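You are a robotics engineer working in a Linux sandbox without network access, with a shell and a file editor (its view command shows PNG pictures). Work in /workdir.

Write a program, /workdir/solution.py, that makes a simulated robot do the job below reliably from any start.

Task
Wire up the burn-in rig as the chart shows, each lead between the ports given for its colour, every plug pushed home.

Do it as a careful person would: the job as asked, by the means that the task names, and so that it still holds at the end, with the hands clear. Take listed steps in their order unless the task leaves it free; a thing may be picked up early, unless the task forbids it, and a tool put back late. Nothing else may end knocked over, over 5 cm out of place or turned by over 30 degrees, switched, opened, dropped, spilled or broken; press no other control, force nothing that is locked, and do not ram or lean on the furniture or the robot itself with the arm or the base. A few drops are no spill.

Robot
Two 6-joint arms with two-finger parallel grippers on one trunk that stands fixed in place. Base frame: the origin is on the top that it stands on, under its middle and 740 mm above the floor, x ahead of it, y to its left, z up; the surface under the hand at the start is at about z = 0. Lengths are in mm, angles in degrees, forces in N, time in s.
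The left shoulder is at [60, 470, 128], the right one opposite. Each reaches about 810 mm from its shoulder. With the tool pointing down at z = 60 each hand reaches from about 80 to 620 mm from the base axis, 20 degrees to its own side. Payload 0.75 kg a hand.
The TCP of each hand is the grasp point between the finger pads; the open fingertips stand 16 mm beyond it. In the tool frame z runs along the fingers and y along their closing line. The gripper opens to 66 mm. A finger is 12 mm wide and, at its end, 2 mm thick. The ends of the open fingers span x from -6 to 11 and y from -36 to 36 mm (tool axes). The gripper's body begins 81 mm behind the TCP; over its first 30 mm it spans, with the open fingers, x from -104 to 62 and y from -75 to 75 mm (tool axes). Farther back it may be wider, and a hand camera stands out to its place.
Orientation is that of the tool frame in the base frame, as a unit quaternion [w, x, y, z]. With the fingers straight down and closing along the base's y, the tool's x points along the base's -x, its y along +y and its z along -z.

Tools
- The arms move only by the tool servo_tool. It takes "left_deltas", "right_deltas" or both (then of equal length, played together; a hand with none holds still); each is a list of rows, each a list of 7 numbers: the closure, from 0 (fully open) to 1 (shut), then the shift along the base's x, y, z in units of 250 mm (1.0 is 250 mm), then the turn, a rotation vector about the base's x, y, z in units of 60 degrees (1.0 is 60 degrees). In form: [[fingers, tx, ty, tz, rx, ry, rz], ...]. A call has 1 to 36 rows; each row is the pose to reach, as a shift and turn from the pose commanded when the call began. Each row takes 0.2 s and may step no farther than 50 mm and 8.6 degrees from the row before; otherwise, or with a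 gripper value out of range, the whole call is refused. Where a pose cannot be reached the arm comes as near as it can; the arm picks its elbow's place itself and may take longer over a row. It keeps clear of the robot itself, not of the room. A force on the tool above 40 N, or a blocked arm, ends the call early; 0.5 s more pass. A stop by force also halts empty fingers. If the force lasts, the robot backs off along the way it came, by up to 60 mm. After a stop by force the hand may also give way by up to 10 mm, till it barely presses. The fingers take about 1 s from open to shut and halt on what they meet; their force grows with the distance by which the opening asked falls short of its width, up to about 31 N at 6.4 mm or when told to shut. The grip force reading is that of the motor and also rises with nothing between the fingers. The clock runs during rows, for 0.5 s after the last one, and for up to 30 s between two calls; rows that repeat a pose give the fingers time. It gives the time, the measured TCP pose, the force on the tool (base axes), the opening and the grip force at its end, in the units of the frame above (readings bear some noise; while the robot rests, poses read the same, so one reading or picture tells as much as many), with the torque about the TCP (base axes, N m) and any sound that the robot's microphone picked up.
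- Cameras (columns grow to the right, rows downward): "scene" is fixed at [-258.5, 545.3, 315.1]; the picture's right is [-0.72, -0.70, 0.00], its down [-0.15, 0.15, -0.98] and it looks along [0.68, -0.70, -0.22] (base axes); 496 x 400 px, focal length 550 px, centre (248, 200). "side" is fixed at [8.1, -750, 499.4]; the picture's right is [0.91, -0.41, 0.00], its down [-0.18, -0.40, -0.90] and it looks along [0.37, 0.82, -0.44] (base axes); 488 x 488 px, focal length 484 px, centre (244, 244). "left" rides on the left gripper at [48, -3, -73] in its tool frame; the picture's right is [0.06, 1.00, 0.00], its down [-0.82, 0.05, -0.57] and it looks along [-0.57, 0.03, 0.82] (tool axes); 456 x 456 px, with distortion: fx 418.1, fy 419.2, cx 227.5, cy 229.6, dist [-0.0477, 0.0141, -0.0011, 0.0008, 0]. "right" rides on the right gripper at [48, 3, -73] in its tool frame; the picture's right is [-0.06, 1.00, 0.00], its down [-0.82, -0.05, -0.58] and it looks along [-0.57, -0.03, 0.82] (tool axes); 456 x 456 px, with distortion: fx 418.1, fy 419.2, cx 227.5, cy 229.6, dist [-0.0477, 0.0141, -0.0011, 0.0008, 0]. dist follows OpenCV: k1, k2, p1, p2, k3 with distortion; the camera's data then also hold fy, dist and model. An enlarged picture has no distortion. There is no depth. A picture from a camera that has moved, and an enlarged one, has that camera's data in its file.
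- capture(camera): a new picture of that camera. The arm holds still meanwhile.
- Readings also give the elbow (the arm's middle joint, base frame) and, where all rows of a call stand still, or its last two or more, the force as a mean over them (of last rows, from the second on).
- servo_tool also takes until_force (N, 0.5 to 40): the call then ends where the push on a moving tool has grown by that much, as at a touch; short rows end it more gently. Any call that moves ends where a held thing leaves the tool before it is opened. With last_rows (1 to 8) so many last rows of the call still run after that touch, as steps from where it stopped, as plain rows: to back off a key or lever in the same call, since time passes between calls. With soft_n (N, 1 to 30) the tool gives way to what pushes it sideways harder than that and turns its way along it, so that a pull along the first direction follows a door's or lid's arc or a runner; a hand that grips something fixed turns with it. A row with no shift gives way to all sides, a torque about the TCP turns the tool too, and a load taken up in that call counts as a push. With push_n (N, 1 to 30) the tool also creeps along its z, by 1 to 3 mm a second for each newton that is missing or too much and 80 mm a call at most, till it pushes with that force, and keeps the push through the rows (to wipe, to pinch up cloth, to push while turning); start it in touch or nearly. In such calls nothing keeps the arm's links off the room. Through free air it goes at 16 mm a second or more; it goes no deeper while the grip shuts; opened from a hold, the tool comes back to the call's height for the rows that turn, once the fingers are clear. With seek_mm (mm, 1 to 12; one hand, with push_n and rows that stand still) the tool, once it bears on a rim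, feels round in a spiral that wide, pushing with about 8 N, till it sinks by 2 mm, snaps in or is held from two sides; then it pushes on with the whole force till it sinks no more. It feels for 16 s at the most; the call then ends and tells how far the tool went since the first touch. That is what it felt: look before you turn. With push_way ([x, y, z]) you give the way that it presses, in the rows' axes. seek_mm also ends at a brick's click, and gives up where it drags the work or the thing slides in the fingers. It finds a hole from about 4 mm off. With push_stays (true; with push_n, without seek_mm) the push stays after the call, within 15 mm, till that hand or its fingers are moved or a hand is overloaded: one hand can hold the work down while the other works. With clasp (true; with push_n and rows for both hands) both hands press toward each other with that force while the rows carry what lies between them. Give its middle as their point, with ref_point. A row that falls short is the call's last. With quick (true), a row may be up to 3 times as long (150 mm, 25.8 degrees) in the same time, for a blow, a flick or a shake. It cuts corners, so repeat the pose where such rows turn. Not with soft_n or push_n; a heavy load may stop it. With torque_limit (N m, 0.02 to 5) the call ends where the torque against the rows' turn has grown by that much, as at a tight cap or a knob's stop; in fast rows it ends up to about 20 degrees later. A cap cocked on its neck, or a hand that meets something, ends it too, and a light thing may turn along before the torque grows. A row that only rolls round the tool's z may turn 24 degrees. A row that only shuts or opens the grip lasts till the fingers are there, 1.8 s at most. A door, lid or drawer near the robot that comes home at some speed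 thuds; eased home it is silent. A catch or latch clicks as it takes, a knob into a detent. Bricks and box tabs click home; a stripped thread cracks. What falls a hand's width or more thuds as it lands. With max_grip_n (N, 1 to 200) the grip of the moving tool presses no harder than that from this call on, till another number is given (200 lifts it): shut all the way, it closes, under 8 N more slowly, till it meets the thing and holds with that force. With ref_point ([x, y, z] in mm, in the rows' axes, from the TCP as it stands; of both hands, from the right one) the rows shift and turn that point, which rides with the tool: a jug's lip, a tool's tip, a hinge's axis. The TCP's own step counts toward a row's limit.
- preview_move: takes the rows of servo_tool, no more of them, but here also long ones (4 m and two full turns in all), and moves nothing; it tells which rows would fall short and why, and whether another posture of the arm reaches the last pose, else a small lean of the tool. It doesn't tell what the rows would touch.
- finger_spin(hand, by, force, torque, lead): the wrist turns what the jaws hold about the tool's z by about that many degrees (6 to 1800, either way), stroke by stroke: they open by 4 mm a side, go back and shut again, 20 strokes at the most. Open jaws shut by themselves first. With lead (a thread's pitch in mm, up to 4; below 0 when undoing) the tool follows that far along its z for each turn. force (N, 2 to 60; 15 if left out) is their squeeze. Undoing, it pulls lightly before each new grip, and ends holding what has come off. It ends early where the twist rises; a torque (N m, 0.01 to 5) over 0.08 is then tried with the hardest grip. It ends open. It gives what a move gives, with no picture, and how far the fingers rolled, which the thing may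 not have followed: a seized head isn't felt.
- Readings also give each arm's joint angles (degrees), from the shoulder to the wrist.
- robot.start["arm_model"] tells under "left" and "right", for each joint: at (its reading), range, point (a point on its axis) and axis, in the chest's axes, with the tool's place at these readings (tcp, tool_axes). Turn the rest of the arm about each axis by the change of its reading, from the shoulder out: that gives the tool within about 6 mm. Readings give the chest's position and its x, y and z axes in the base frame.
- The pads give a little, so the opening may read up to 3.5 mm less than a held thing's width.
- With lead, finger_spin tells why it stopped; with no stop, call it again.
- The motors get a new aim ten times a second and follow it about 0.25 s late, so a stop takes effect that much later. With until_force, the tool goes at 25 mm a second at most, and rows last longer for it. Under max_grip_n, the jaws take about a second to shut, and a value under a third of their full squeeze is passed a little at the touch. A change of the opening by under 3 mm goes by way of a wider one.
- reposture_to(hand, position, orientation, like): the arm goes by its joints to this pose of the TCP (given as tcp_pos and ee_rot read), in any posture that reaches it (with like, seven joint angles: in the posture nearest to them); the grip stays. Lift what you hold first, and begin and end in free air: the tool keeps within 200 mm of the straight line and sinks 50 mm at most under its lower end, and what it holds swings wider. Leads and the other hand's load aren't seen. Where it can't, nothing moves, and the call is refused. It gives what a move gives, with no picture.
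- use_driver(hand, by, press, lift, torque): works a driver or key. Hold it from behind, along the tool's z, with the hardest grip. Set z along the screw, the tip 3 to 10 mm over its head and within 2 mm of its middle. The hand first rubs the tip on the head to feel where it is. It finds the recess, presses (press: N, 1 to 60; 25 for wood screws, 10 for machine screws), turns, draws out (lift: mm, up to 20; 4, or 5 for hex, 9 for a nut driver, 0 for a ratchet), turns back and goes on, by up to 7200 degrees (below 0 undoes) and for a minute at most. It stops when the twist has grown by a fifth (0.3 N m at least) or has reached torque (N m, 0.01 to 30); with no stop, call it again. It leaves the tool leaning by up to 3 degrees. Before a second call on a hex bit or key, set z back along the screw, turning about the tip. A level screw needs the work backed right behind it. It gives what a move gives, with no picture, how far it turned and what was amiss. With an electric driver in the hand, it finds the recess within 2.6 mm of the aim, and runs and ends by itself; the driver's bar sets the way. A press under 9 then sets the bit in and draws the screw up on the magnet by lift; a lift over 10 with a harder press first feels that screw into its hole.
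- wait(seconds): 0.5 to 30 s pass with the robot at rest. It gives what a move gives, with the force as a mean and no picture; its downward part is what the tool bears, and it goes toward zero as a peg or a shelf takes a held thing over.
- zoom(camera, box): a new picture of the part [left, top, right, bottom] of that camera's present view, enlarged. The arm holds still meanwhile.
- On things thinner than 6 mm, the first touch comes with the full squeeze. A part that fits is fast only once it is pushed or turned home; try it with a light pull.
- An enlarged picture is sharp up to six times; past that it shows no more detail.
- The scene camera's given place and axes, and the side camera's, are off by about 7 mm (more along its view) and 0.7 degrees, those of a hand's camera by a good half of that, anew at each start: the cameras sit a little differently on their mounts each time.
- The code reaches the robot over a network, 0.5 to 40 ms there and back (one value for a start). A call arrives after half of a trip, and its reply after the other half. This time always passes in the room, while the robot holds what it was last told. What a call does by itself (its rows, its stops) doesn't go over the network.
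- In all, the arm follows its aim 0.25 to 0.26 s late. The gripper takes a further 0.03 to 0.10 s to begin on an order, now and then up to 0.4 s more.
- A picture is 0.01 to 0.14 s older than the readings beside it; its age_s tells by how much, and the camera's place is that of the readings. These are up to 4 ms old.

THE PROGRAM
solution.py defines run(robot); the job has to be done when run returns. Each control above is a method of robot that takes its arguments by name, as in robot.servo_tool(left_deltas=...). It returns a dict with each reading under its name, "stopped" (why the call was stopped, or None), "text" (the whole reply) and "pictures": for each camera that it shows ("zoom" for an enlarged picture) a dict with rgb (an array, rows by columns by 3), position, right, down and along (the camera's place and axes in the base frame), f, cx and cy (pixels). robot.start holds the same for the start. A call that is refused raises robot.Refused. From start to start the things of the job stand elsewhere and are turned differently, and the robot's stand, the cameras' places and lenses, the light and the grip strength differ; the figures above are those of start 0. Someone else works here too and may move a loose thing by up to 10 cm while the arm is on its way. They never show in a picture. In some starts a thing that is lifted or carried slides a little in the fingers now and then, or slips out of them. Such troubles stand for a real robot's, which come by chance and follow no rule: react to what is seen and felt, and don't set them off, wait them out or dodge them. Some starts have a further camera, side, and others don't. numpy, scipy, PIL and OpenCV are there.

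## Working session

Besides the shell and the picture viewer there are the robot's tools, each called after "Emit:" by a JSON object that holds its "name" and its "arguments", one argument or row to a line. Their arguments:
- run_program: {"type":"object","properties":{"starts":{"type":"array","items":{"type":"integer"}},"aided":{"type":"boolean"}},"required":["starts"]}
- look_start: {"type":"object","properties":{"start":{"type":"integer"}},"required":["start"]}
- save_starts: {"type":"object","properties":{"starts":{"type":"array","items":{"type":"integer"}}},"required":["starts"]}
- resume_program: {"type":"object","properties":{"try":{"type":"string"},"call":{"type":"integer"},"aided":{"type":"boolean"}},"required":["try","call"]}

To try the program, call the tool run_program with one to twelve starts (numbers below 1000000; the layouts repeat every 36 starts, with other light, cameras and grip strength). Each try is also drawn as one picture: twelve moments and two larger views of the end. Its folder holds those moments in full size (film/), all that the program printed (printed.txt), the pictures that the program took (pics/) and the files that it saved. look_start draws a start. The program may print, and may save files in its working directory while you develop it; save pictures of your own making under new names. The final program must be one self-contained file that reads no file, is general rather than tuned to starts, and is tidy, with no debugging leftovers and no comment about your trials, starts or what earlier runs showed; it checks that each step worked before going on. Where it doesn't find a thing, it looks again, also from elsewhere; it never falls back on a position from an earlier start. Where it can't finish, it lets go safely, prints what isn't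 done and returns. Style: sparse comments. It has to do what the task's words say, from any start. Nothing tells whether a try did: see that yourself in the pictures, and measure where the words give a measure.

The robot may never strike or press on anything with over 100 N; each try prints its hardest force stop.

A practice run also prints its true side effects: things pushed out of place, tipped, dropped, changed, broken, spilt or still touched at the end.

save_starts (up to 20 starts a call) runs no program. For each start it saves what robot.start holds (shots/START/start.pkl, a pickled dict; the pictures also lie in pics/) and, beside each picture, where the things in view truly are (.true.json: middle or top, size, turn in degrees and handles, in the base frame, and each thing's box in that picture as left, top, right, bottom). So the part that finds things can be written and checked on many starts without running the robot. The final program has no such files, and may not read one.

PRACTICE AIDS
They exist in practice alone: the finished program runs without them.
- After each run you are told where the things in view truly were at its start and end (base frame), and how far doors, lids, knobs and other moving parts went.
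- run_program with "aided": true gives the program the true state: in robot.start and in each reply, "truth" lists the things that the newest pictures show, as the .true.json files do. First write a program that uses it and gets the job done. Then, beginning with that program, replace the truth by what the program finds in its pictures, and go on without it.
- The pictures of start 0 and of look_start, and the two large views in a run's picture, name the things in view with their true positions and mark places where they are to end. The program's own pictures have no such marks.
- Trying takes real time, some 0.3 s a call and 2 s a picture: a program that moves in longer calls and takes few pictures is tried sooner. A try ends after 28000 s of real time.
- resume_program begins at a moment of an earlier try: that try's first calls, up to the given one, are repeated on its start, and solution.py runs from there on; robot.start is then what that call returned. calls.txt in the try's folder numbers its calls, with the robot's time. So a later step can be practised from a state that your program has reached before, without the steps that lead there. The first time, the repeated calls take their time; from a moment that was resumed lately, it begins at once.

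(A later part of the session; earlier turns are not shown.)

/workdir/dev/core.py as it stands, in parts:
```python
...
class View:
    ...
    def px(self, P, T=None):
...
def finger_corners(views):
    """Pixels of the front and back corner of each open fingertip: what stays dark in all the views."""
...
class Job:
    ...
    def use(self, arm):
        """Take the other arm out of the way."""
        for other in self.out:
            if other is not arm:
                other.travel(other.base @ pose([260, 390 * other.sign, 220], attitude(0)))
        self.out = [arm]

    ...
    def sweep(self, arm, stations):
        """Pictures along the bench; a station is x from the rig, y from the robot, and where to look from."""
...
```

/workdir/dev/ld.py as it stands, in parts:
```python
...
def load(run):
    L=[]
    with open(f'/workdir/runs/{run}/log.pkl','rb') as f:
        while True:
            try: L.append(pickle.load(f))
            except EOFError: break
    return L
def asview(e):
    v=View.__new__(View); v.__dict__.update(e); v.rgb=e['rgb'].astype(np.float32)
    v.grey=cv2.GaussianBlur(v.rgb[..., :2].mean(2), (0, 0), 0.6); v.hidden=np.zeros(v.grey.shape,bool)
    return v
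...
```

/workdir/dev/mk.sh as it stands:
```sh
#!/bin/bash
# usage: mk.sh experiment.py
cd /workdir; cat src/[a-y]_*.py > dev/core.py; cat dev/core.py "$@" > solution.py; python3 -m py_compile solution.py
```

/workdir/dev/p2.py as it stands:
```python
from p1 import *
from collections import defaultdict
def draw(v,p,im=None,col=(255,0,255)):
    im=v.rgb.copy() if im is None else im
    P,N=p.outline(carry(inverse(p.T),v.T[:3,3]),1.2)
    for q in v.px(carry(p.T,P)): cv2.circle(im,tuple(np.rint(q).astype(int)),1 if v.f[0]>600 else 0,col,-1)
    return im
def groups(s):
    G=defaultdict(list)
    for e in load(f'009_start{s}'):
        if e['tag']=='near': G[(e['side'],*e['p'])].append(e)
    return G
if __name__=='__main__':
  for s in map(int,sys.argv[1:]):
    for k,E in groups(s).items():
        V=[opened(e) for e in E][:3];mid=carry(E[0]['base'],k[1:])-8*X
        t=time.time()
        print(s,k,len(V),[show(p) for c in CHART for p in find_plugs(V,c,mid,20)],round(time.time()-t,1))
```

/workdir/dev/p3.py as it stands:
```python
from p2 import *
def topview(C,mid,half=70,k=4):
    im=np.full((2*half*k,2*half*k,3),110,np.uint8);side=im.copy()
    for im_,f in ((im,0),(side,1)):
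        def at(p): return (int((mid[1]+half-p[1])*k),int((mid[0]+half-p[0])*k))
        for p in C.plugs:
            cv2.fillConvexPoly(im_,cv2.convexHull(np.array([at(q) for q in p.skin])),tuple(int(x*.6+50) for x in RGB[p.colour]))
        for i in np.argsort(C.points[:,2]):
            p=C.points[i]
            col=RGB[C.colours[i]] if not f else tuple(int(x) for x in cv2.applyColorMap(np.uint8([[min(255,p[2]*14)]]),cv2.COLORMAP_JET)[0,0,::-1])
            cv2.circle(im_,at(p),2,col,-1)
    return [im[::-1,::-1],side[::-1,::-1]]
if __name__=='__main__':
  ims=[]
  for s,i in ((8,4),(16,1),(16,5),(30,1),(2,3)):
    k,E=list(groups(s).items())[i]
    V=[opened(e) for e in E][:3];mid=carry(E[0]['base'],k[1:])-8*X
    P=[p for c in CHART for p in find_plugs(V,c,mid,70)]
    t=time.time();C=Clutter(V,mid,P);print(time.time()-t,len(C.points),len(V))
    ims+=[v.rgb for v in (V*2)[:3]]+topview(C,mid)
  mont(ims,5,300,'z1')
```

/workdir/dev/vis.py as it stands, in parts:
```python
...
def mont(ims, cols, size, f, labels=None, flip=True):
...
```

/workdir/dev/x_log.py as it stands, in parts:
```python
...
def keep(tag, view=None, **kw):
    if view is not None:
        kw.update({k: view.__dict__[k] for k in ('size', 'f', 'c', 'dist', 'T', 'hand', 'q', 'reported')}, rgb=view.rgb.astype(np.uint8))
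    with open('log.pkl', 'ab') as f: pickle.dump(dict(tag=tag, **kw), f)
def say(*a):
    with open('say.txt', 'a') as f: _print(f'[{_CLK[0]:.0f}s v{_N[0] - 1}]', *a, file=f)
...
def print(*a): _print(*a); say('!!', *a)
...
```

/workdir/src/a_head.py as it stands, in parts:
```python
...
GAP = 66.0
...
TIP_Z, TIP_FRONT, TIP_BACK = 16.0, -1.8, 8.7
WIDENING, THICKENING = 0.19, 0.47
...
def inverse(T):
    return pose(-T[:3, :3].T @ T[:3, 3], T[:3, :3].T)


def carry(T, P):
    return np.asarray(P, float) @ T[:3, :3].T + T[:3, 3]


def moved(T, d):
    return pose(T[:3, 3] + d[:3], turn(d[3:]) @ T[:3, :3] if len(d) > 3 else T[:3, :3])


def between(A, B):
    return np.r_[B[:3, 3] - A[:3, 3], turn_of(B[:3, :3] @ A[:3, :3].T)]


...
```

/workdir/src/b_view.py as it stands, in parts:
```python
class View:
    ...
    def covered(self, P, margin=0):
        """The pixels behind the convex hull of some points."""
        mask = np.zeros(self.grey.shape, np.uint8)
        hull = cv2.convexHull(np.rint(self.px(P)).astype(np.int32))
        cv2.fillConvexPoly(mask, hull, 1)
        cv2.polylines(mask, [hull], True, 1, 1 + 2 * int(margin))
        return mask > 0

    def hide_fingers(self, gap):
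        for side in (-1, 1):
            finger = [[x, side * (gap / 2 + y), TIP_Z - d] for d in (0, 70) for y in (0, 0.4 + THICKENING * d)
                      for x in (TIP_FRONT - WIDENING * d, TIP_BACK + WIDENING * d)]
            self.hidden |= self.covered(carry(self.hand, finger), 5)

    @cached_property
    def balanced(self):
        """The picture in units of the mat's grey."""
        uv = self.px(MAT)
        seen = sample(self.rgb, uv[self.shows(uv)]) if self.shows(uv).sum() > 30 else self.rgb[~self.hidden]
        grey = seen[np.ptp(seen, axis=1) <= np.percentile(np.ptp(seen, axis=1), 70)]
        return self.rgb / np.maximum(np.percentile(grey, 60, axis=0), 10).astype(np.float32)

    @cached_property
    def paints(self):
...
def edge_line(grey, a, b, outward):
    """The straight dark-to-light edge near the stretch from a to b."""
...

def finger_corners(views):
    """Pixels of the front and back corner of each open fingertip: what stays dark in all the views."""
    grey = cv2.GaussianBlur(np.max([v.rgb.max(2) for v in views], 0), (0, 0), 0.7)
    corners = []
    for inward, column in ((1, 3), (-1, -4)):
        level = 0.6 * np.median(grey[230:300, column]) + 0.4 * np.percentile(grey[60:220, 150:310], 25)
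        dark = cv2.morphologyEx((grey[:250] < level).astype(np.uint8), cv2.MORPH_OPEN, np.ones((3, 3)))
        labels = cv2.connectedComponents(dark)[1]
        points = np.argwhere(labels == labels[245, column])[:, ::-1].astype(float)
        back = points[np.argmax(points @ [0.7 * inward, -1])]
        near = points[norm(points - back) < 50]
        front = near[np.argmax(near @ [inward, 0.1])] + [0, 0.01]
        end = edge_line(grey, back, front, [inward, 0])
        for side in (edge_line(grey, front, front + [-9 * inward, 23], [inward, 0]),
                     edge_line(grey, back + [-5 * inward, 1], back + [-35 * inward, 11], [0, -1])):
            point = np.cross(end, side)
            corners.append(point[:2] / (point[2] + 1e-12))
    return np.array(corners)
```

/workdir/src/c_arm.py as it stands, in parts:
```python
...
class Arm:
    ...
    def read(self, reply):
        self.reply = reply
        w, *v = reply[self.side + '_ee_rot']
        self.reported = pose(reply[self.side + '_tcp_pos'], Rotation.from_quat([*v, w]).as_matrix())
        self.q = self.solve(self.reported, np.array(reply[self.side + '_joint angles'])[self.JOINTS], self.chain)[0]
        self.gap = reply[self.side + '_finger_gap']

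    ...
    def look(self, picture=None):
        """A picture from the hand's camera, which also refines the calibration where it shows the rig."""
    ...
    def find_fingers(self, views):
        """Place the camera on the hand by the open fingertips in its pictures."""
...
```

View /workdir/v/sv2.png

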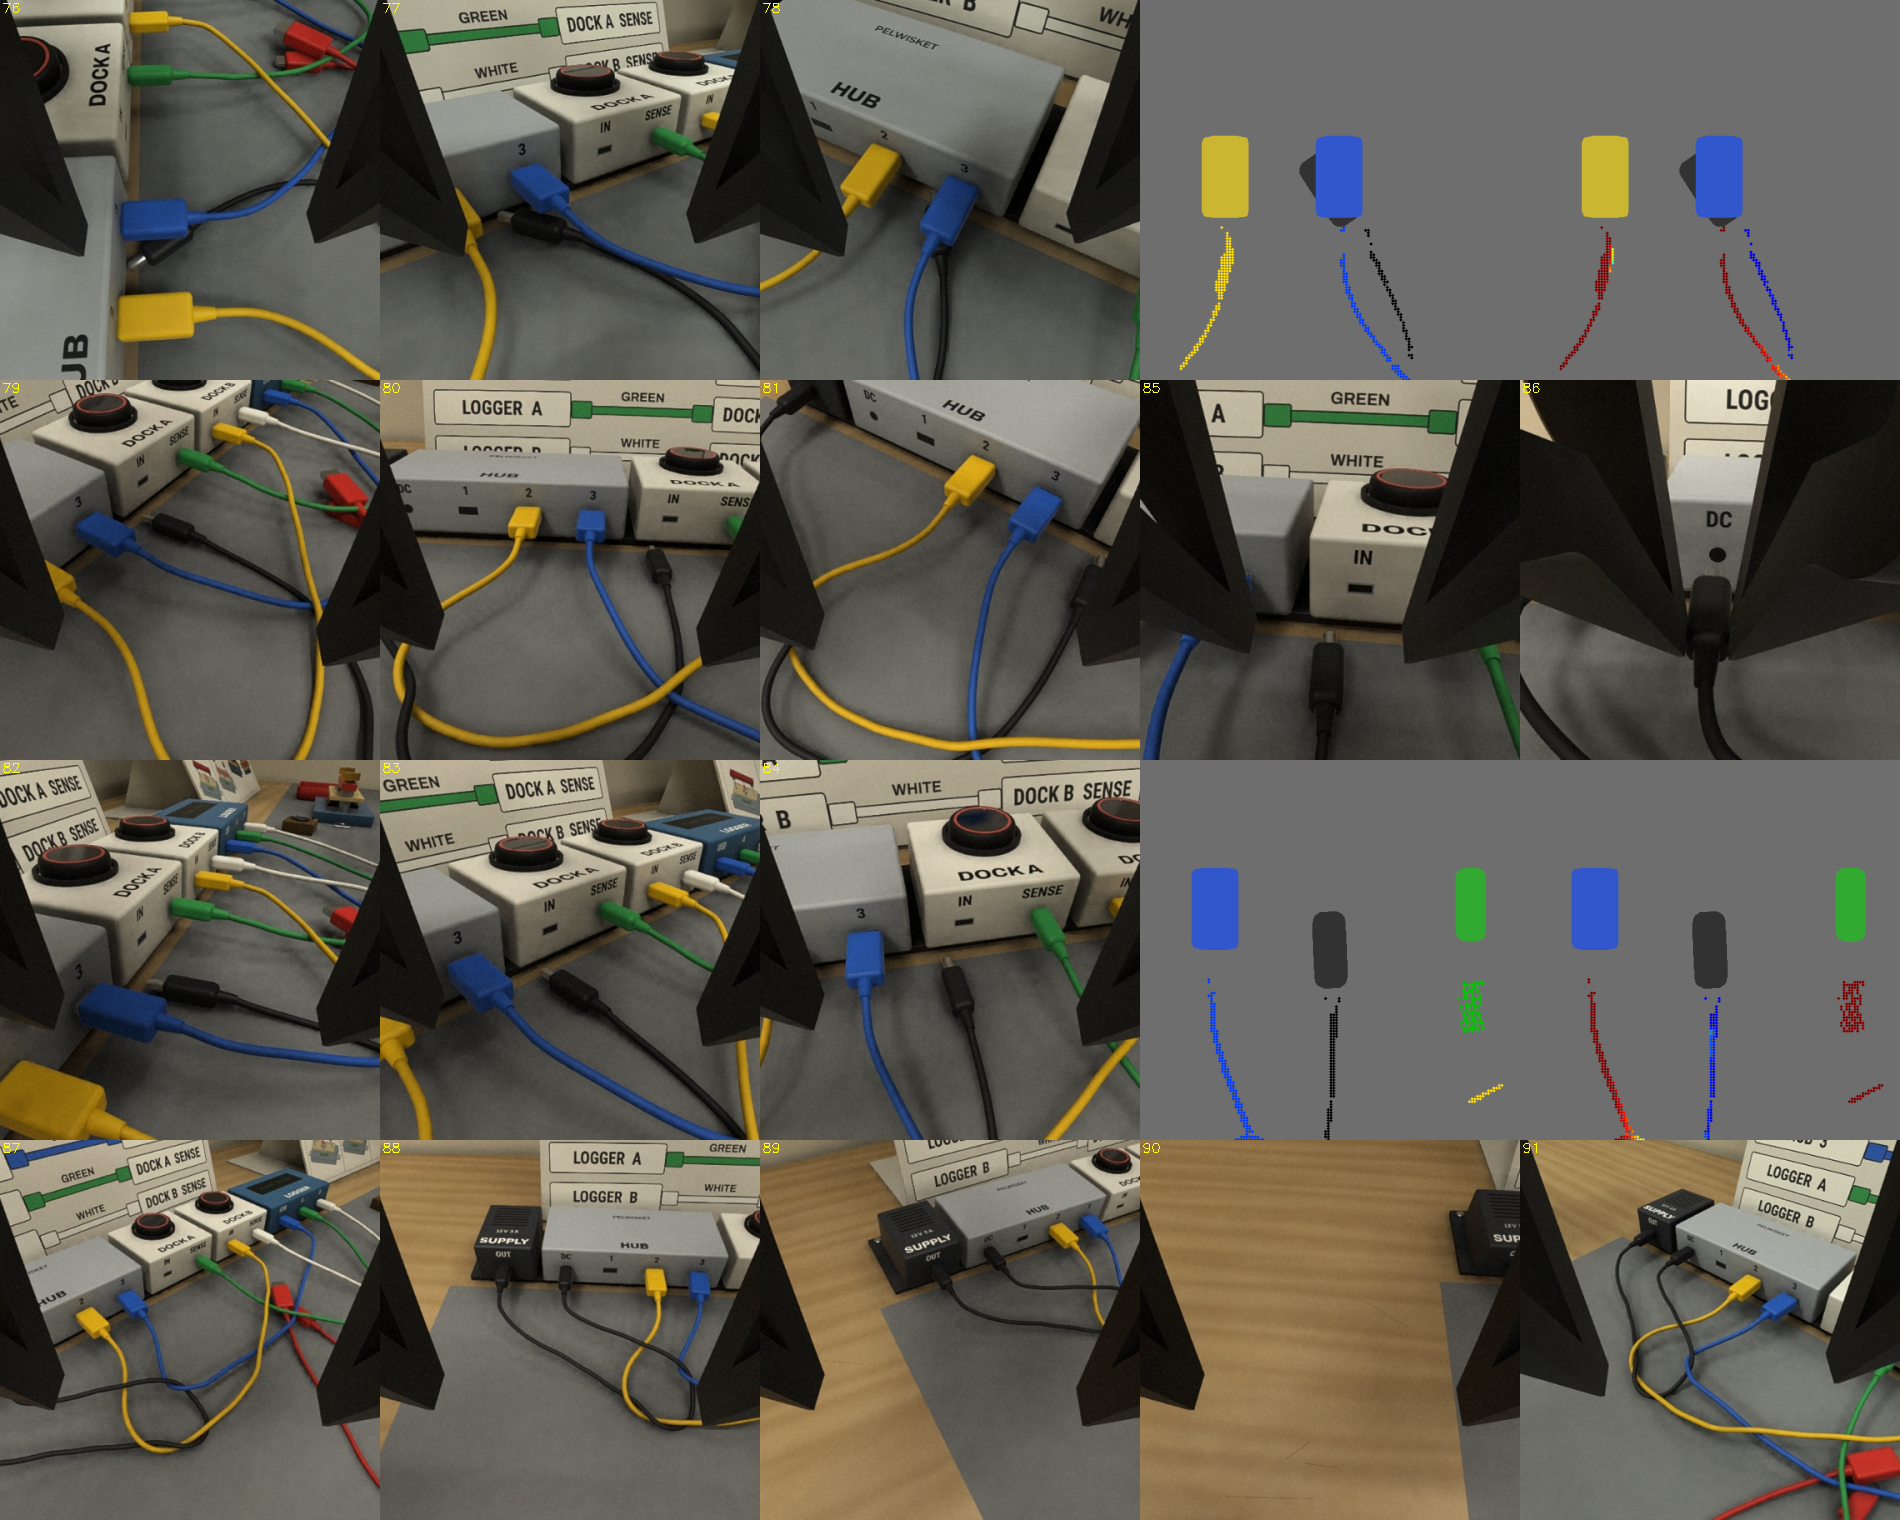

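View /workdir/v/sv.png

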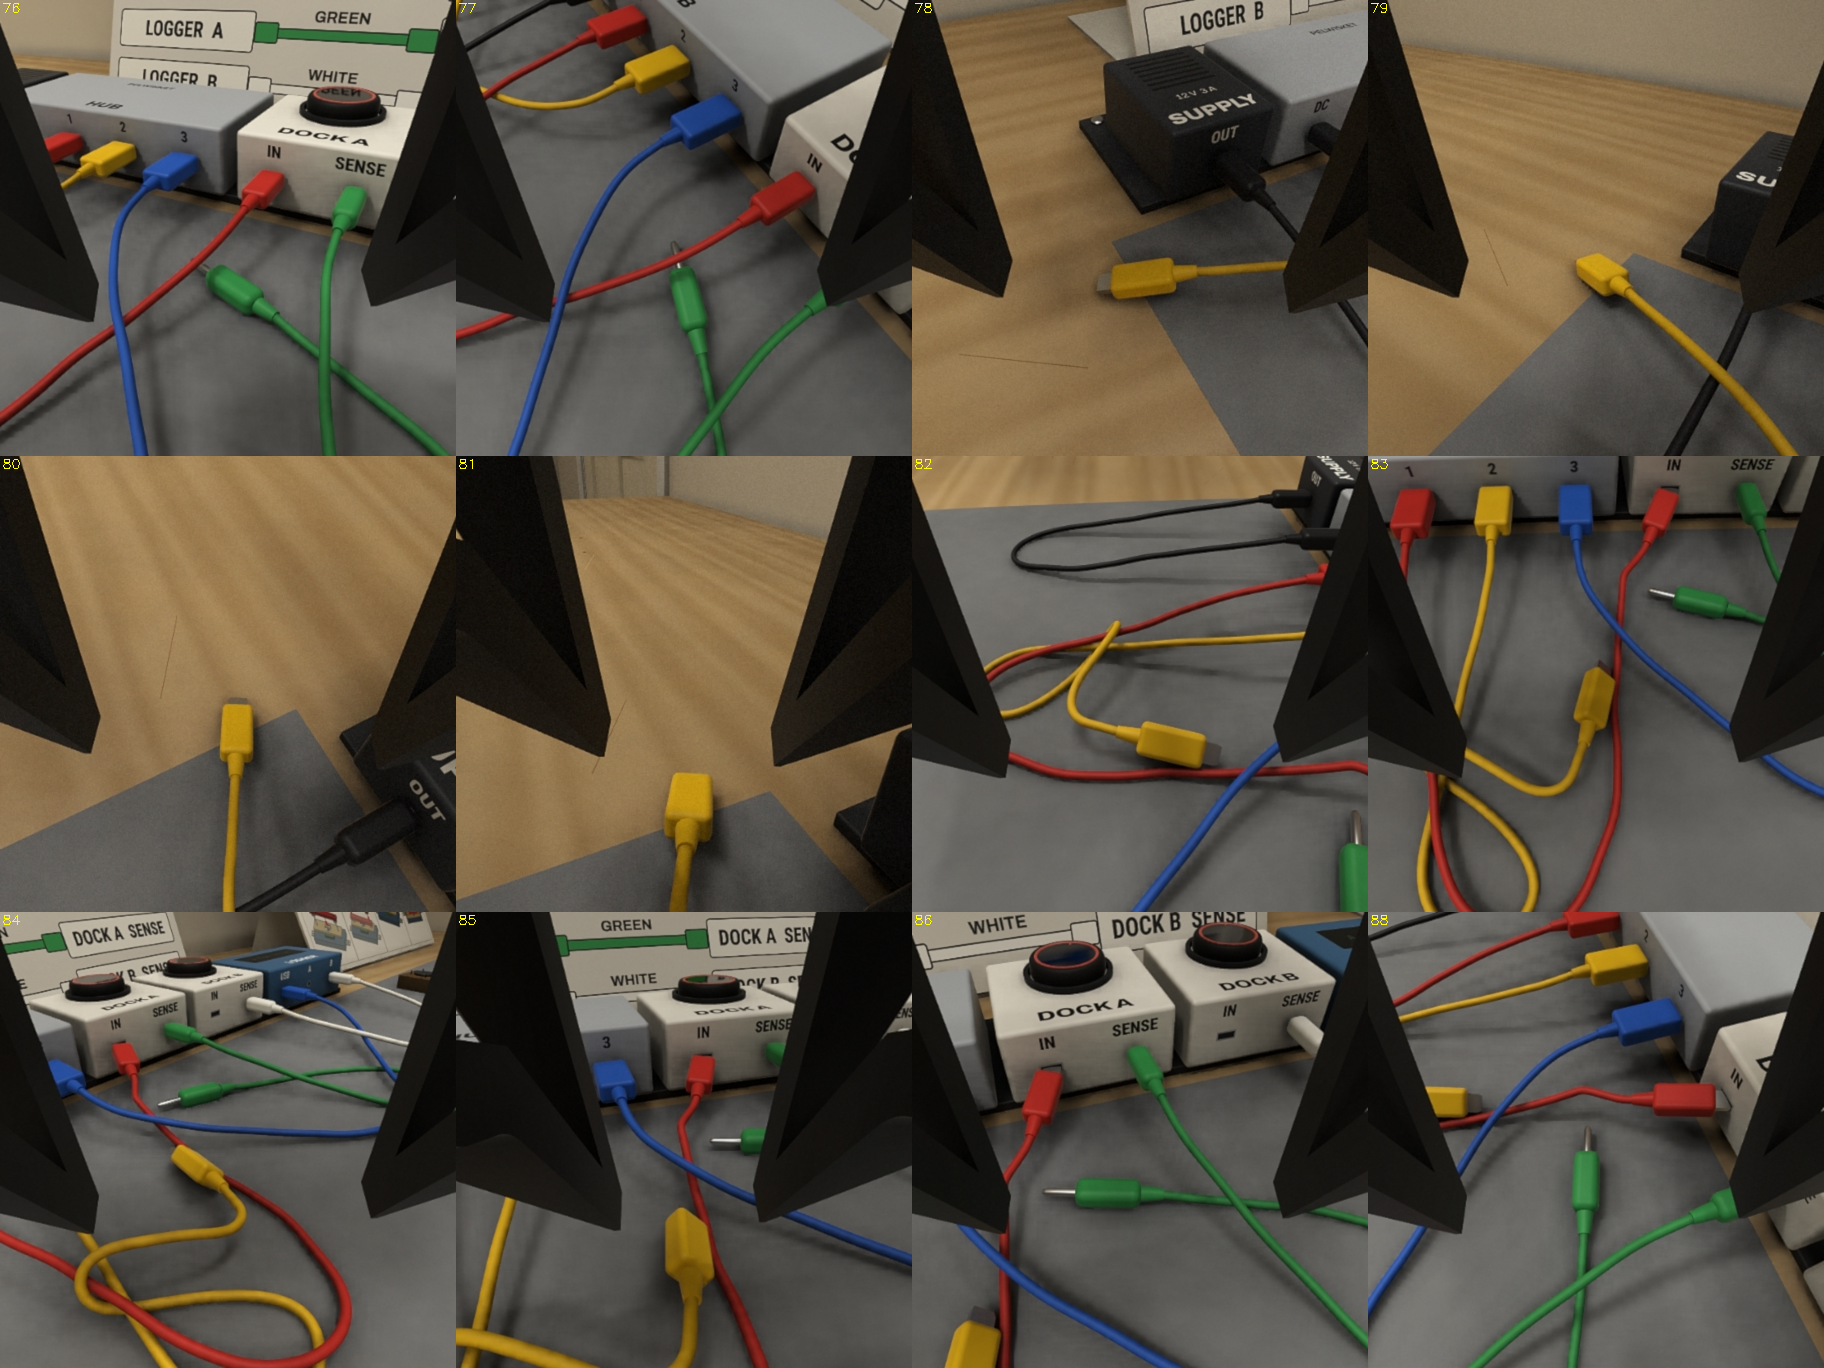

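```bash
cd /workdir/dev; nproc; cat > q2.py <<'E'
from p3 import *
ims=[]
for run in ('011_start2','011_start0','011_start8'):
  A=[e for e in load(run) if e['tag']=='view'][:12]
  for side in ('left','right'):
    V=[asview(e) for e in A if e['side']==side]
    c=finger_corners(V); print(run,side,c.round(1).tolist())
    tips = np.array([[x, y, TIP_Z] for y in (-GAP / 2, GAP / 2) for x in (TIP_FRONT, TIP_BACK)])
    guess=inverse(V[1].hand)@V[1].T
    for s in (0.3,1):
      fit = least_squares(lambda d: np.r_[(V[0].px(tips, moved(guess, d)) - c).ravel() / 0.5, d / [5, 5, 5, s,s,s]], np.zeros(6))
      print('   ',fit.x,fit.fun[:8])
    g=np.max([v.rgb.max(2) for v in V], 0)
    for k in (0,2):
        m=np.rint(c[k:k+2].mean(0)).astype(int); im=cv2.resize(g[m[1]-45:m[1]+45,m[0]-45:m[0]+45],None,fx=4,fy=4,interpolation=cv2.INTER_CUBIC); im=np.dstack([im]*3)*1.3
        for q in c[k:k+2]: cv2.circle(im,tuple(np.rint((q-m+45.5)*4).astype(int)),3,(255,0,0),-1)
        ims.append(im)
mont(ims,6,300,'sv')
E
python3 q2.py
```

```text
2
011_start2 left [[76.2, 157.7], [67.7, 106.0], [378.1, 174.4], [391.0, 129.8]]
    [-8.76 -0.11  7.04  0.07  0.1  -0.5 ] [-1.81 -3.38  1.27  3.89 -0.48  0.43  0.9  -1.13]
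    [-9.57 -1.47  6.81 -0.63  0.63 -0.83] [-2.18 -3.11  1.69  3.29 -0.59  0.57  0.93 -0.91]
011_start2 right [[88.1, 199.0], [77.2, 161.6], [349.6, 185.3], [355.1, 145.8]]
    [ 2.06  1.83 -1.41 -0.05 -0.02  0.01] [-0.13  0.06  0.09 -0.18  0.81 -0.02 -0.73  0.14]
    [ 2.31  1.33 -1.33 -0.28 -0.17 -0.1 ] [-0.17  0.08  0.11 -0.16  0.71 -0.16 -0.62  0.22]
011_start0 left [[84.9, 181.5], [78.1, 140.4], [354.9, 194.9], [365.2, 155.9]]
    [ 0.78  0.92  0.03 -0.05 -0.01  0.15] [-0.72 -0.35  0.65  0.26 -0.08  0.2   0.11 -0.12]
    [ 0.87  1.1   0.08  0.02 -0.07  0.2 ] [-0.67 -0.32  0.59  0.37 -0.05  0.13  0.09 -0.2 ]
011_start0 right [[94.5, 185.7], [84.3, 147.5], [356.6, 172.2], [361.9, 131.4]]
    [-0.79  1.06 -3.    0.04  0.01 -0.05] [ 0.06  0.21 -0.14 -0.16  0.21 -0.66 -0.12  0.6 ]
    [-0.89  1.23 -3.03  0.12  0.07 -0.02] [ 0.07  0.18 -0.15 -0.2   0.24 -0.59 -0.15  0.59]
011_start8 left [[85.7, 177.6], [79.7, 137.4], [348.0, 192.6], [357.6, 154.0]]
    [ 1.73  2.51 -2.82  0.11  0.06 -0.17] [-0.45 -0.26  0.26  0.57 -0.3  -0.7   0.46  0.33]
    [ 1.2   2.84 -3.09  0.27  0.39 -0.12] [-0.47 -0.29  0.32  0.39 -0.22 -0.44  0.35  0.3 ]
011_start8 right [[86.0, 202.6], [75.0, 164.7], [350.5, 186.7], [355.6, 146.6]]
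    [ 3.23  1.87 -0.06 -0.24  0.04  0.36] [ 0.3  -0.38 -0.37 -0.23  0.51 -0.   -0.38  0.57]
    [ 2.91  1.3  -0.29 -0.52  0.26  0.27] [ 0.22 -0.02 -0.25 -0.12  0.47 -0.22 -0.39  0.34]
```

View /workdir/v/sv.png

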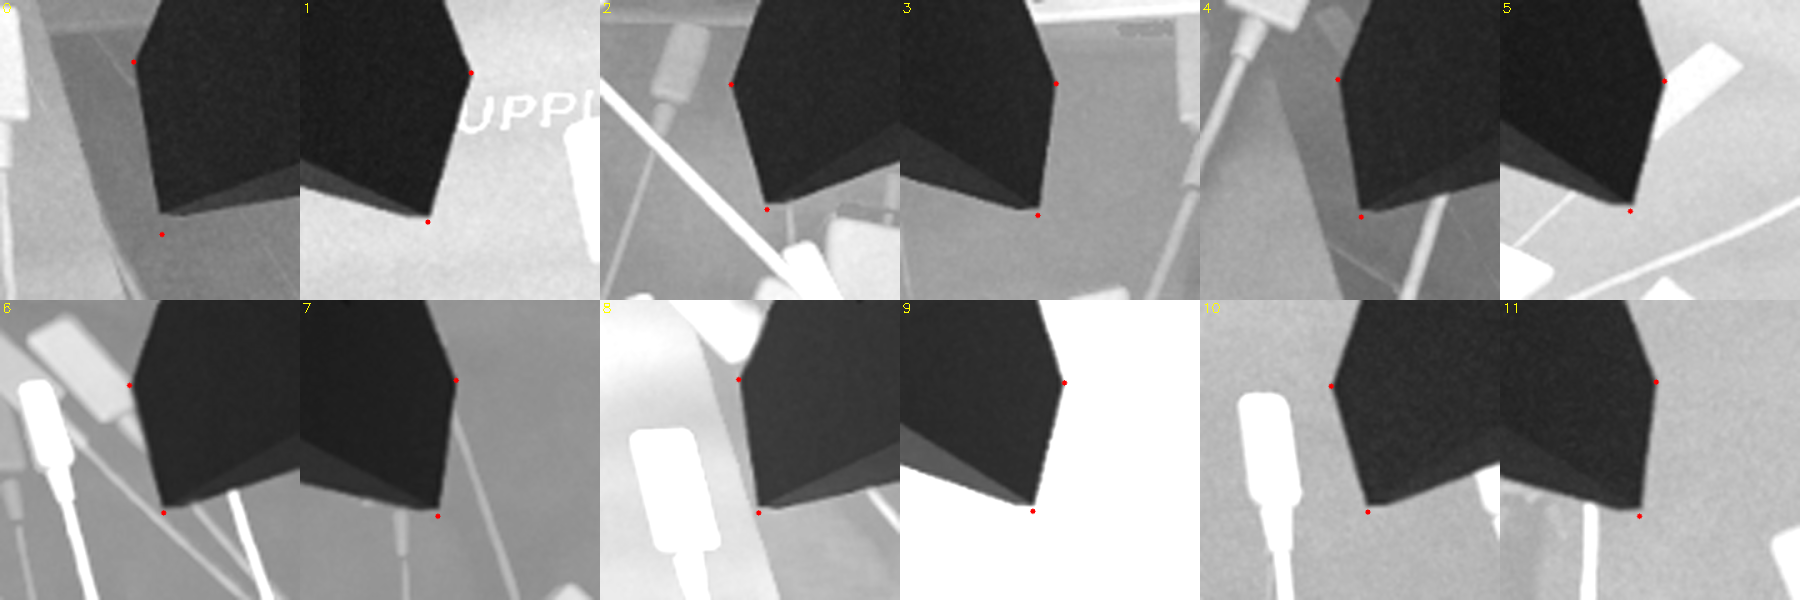

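```bash
cd /workdir; python3 - <<'E'
import re
s=open('src/b_view.py').read()
old=s[s.index('    def hide_fingers'):s.index('    @cached_property\n    def balanced')]
s=s.replace(old,'''    def finger(self, side, gap, margin=0):
        points = [[x, side * (gap / 2 + y), TIP_Z - d] for d in (0, 70) for y in (0, 0.4 + THICKENING * d)
                  for x in (TIP_FRONT - WIDENING * d, TIP_BACK + WIDENING * d)]
        return self.covered(carry(self.hand, points), margin)

    def hide_fingers(self, gap):
        self.hidden = self.finger(-1, gap, 5) | self.finger(1, gap, 5)

''')
s=s[:s.index('def finger_corners')]+'''def finger_corners(views):
    """Pixels of the front and back corner of each open fingertip: what stays dark in all the views."""
    view, corners = views[-1], []
    grey = cv2.GaussianBlur(np.max([v.rgb.max(2) for v in views], 0), (0, 0), 0.7)
    padded = np.pad(np.log(grey + 10), 100, 'edge')
    for inward in (1, -1):
        tip = view.px(carry(view.hand, [[x, -inward * GAP / 2, TIP_Z] for x in (TIP_FRONT, TIP_BACK)]))
        i, j = np.rint(tip.mean(0)).astype(int)
        shape = 1 - view.finger(-inward, GAP)[j - 36:j + 36, i - 30:i + 30].astype(np.float32)
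        score = cv2.matchTemplate(padded[j + 4:j + 196, i + 10:i + 190], shape, cv2.TM_CCOEFF_NORMED)
        front, back = tip + cv2.minMaxLoc(score)[3] - 60
        for _ in range(2):
            end = edge_line(grey, back, front, [inward, 0])
            points = np.cross(end, [edge_line(grey, front, front + [-9 * inward, 23], [inward, 0]),
                                    edge_line(grey, back + [-5 * inward, 2], back + [-35 * inward, 12], [0, -1])])
            front, back = points[:, :2] / (points[:, 2:] + 1e-12)
        corners += [front, back]
    return np.array(corners)


'''
open('src/b_view.py','w').write(s)
E
dev/mk.sh; cd dev; python3 q2.py | grep -v '^    .*xx' | head -18; cat x4.py x_common.py
```

```text
011_start2 left [[76.2, 157.7], [68.3, 110.6], [378.1, 174.3], [391.0, 129.8]]
    [-8.13  0.15  7.08  0.08 -0.12 -0.09] [-0.44  0.65  0.63 -0.37 -0.48  0.65  0.23 -0.85]
    [-7.23  0.52  7.46  0.28 -0.74 -0.02] [-0.23  0.3   0.39 -0.16 -0.58  0.53  0.37 -0.62]
011_start2 right [[88.1, 199.2], [77.3, 161.6], [349.6, 185.4], [355.0, 145.7]]
    [ 2.02  1.84 -1.43 -0.05  0.01  0.02] [-0.05 -0.13 -0.04 -0.02  0.75 -0.31 -0.61  0.43]
    [ 1.94  1.41 -1.52 -0.25  0.07 -0.07] [-0.12 -0.03  0.03 -0.05  0.69 -0.37 -0.56  0.43]
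011_start0 left [[84.9, 181.4], [78.1, 140.4], [354.9, 195.0], [365.2, 155.9]]
    [ 0.76  0.93  0.03 -0.04 -0.    0.14] [-0.71 -0.29  0.62  0.22 -0.08  0.03  0.12  0.03]
    [ 0.79  1.21  0.03  0.08 -0.02  0.21] [-0.65 -0.27  0.56  0.32 -0.03 -0.01  0.08 -0.07]
011_start0 right [[94.5, 185.6], [84.3, 147.5], [356.6, 172.2], [361.9, 131.7]]
    [-0.75  1.05 -2.98  0.04 -0.   -0.08] [ 0.11  0.26 -0.14 -0.17  0.12 -0.43 -0.08  0.34]
    [-0.72  1.14 -2.96  0.09 -0.02 -0.07] [ 0.12  0.2  -0.16 -0.21  0.13 -0.38 -0.08  0.38]
011_start8 left [[85.7, 177.7], [79.8, 137.5], [348.1, 192.5], [357.6, 154.0]]
    [ 1.74  2.48 -2.83  0.09  0.06 -0.14] [-0.35 -0.35  0.18  0.6  -0.32 -0.58  0.47  0.27]
    [ 1.19  2.68 -3.11  0.18  0.4  -0.11] [-0.39 -0.34  0.25  0.43 -0.26 -0.35  0.37  0.23]
011_start8 right [[86.0, 202.4], [74.9, 164.7], [350.5, 186.7], [355.5, 146.5]]
    [ 3.24  1.91 -0.04 -0.22  0.02  0.38] [ 0.07 -0.2  -0.16 -0.38  0.53 -0.09 -0.41  0.64]
    [ 3.04  1.56 -0.18 -0.41  0.16  0.34] [ 0.04  0.11 -0.09 -0.22  0.51 -0.31 -0.43  0.4 ]
def shot(robot, tag):
    keep(tag, rgb=robot.zoom(camera='side', box=[120, 130, 420, 430])['pictures']['zoom']['rgb'])
    keep(tag, rgb=robot.zoom(camera='scene', box=[60, 80, 380, 400])['pictures']['zoom']['rgb'])
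def run(robot):
    B = Arm(robot, 'right'); B.look(robot.start['pictures']['right']); B.move(B.base @ pose([260, -400, 320], attitude(0)))
    A = setup(robot, 'left', (230, 170, 120, 200))
    for kind, x, y, yaw, tilt, low, route in (('dc', -81.2, 209.25, 13.5, 5, 4.0, ((0, 0, 60, 0), (-40, 0, 150, 0), (-80, 0, 260, 0), (-100, 0, 350, 0), (0, 0, 100, 0), (0, 0, 1, 0))), 
                ('usb-a', -72.3, 299.1, -34.8, 25, 4.0, ((0, 0, 30, 0), (0, 100, 30, 35), (0, 200, 30, 35), (0, 100, 30, 125), (0, 100, 1, 125)))):
        l, w, h, r, tip = PLUGS[kind]
        P = pose([x, y, h / 2], turn(Z * yaw))
        R = attitude(tilt)
        G = pose(np.array([-l / 2 - 5, 0, -h / 2 + low]) - R @ [TIP_BACK, 0, TIP_Z], R)
        H = P @ G
        A.closure = 1 - (w + 12) / GAP
        A.move(moved(H, Z * 60), moved(H, Z * 25), hold=1); print('hover', between(A.hand, moved(H, Z * 25)))
        A.move(moved(H, Z * 14), speed=20); print(between(A.hand, moved(H, Z * 14)))
        A.move(H, speed=20); print(between(A.hand, H))
        A.grip(0); print('grip', A.gap, A.reply['left_grip_force'], between(A.hand, H), A.force); 
        for d in route:
            T = moved(H, [*d[:3], 0, 0, d[3]])
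            A.move(T, speed=100, hold=2); print(d, between(A.hand, T), A.gap, A.reply['stopped'])
            shot(robot, str(d)); keep('hand', A.look())
        A.grip(w + 12); A.move(moved(A.hand, Z * 80)); shot(robot, 'free'); keep('hand', A.look())
import pickle, time
np.set_printoptions(linewidth=200, suppress=True, precision=2)
LOG = []
def keep(tag, view=None, **kw):
    if view is not None:
        kw.update({k: v for k, v in view.__dict__.items() if k not in ('rgb', 'grey', 'marks', 'hidden')}, rgb=view.rgb.astype(np.uint8))
    with open('log.pkl', 'ab') as f: pickle.dump(dict(tag=tag, **kw), f)
def setup(robot, side, ys):
    A = Arm(robot, side)
    views = [A.look(robot.start['pictures'][side])]
    for k, y in enumerate(ys):
        T = pose([-120 - 20 * (k % 2), y, 150 - 50 * (k % 2)], attitude(8 + 20 * (k % 2), 10 * (k % 3 - 1)))
        A.move(T, hold=1); e = between(A.hand, T)
        views.append(A.look()); print(side, 'miss', e, 'marks', len(views[-1].marks))
    print('fingers', A.find_fingers(views), between(A.mount, A.camera_in_hand), A.x[:18])
    return A
```

```bash
cd /workdir; cat > dev/x5.py <<'E'
def _r(self):
    first = [arm.look(self.robot.start['pictures'][arm.side]) for arm in self.arms]
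    for arm, view in zip(self.arms, first):
        own = self.sweep(arm, [(-60, 130, 200, 52, -10), (-90, 0, 300, 38, -30), (-80, 220, 300, 30, 15),
                               (-170, 260, 360, 12, -20), (-210, 130, 360, 12, 0), (-210, 0, 360, 22, -50)])
        arm.find_fingers([view, *own])
        say(arm.side, len(own), arm.x[:6], between(arm.mount, arm.camera_in_hand))
    self.use(None)
    for a in self.arms: a.robot = None; a.reply = None
    keep('arms', arms=[a.__dict__ for a in self.arms])
Job.run = _r
E
dev/mk.sh dev/x_log.py dev/x5.py
```

```text
(no output)
```

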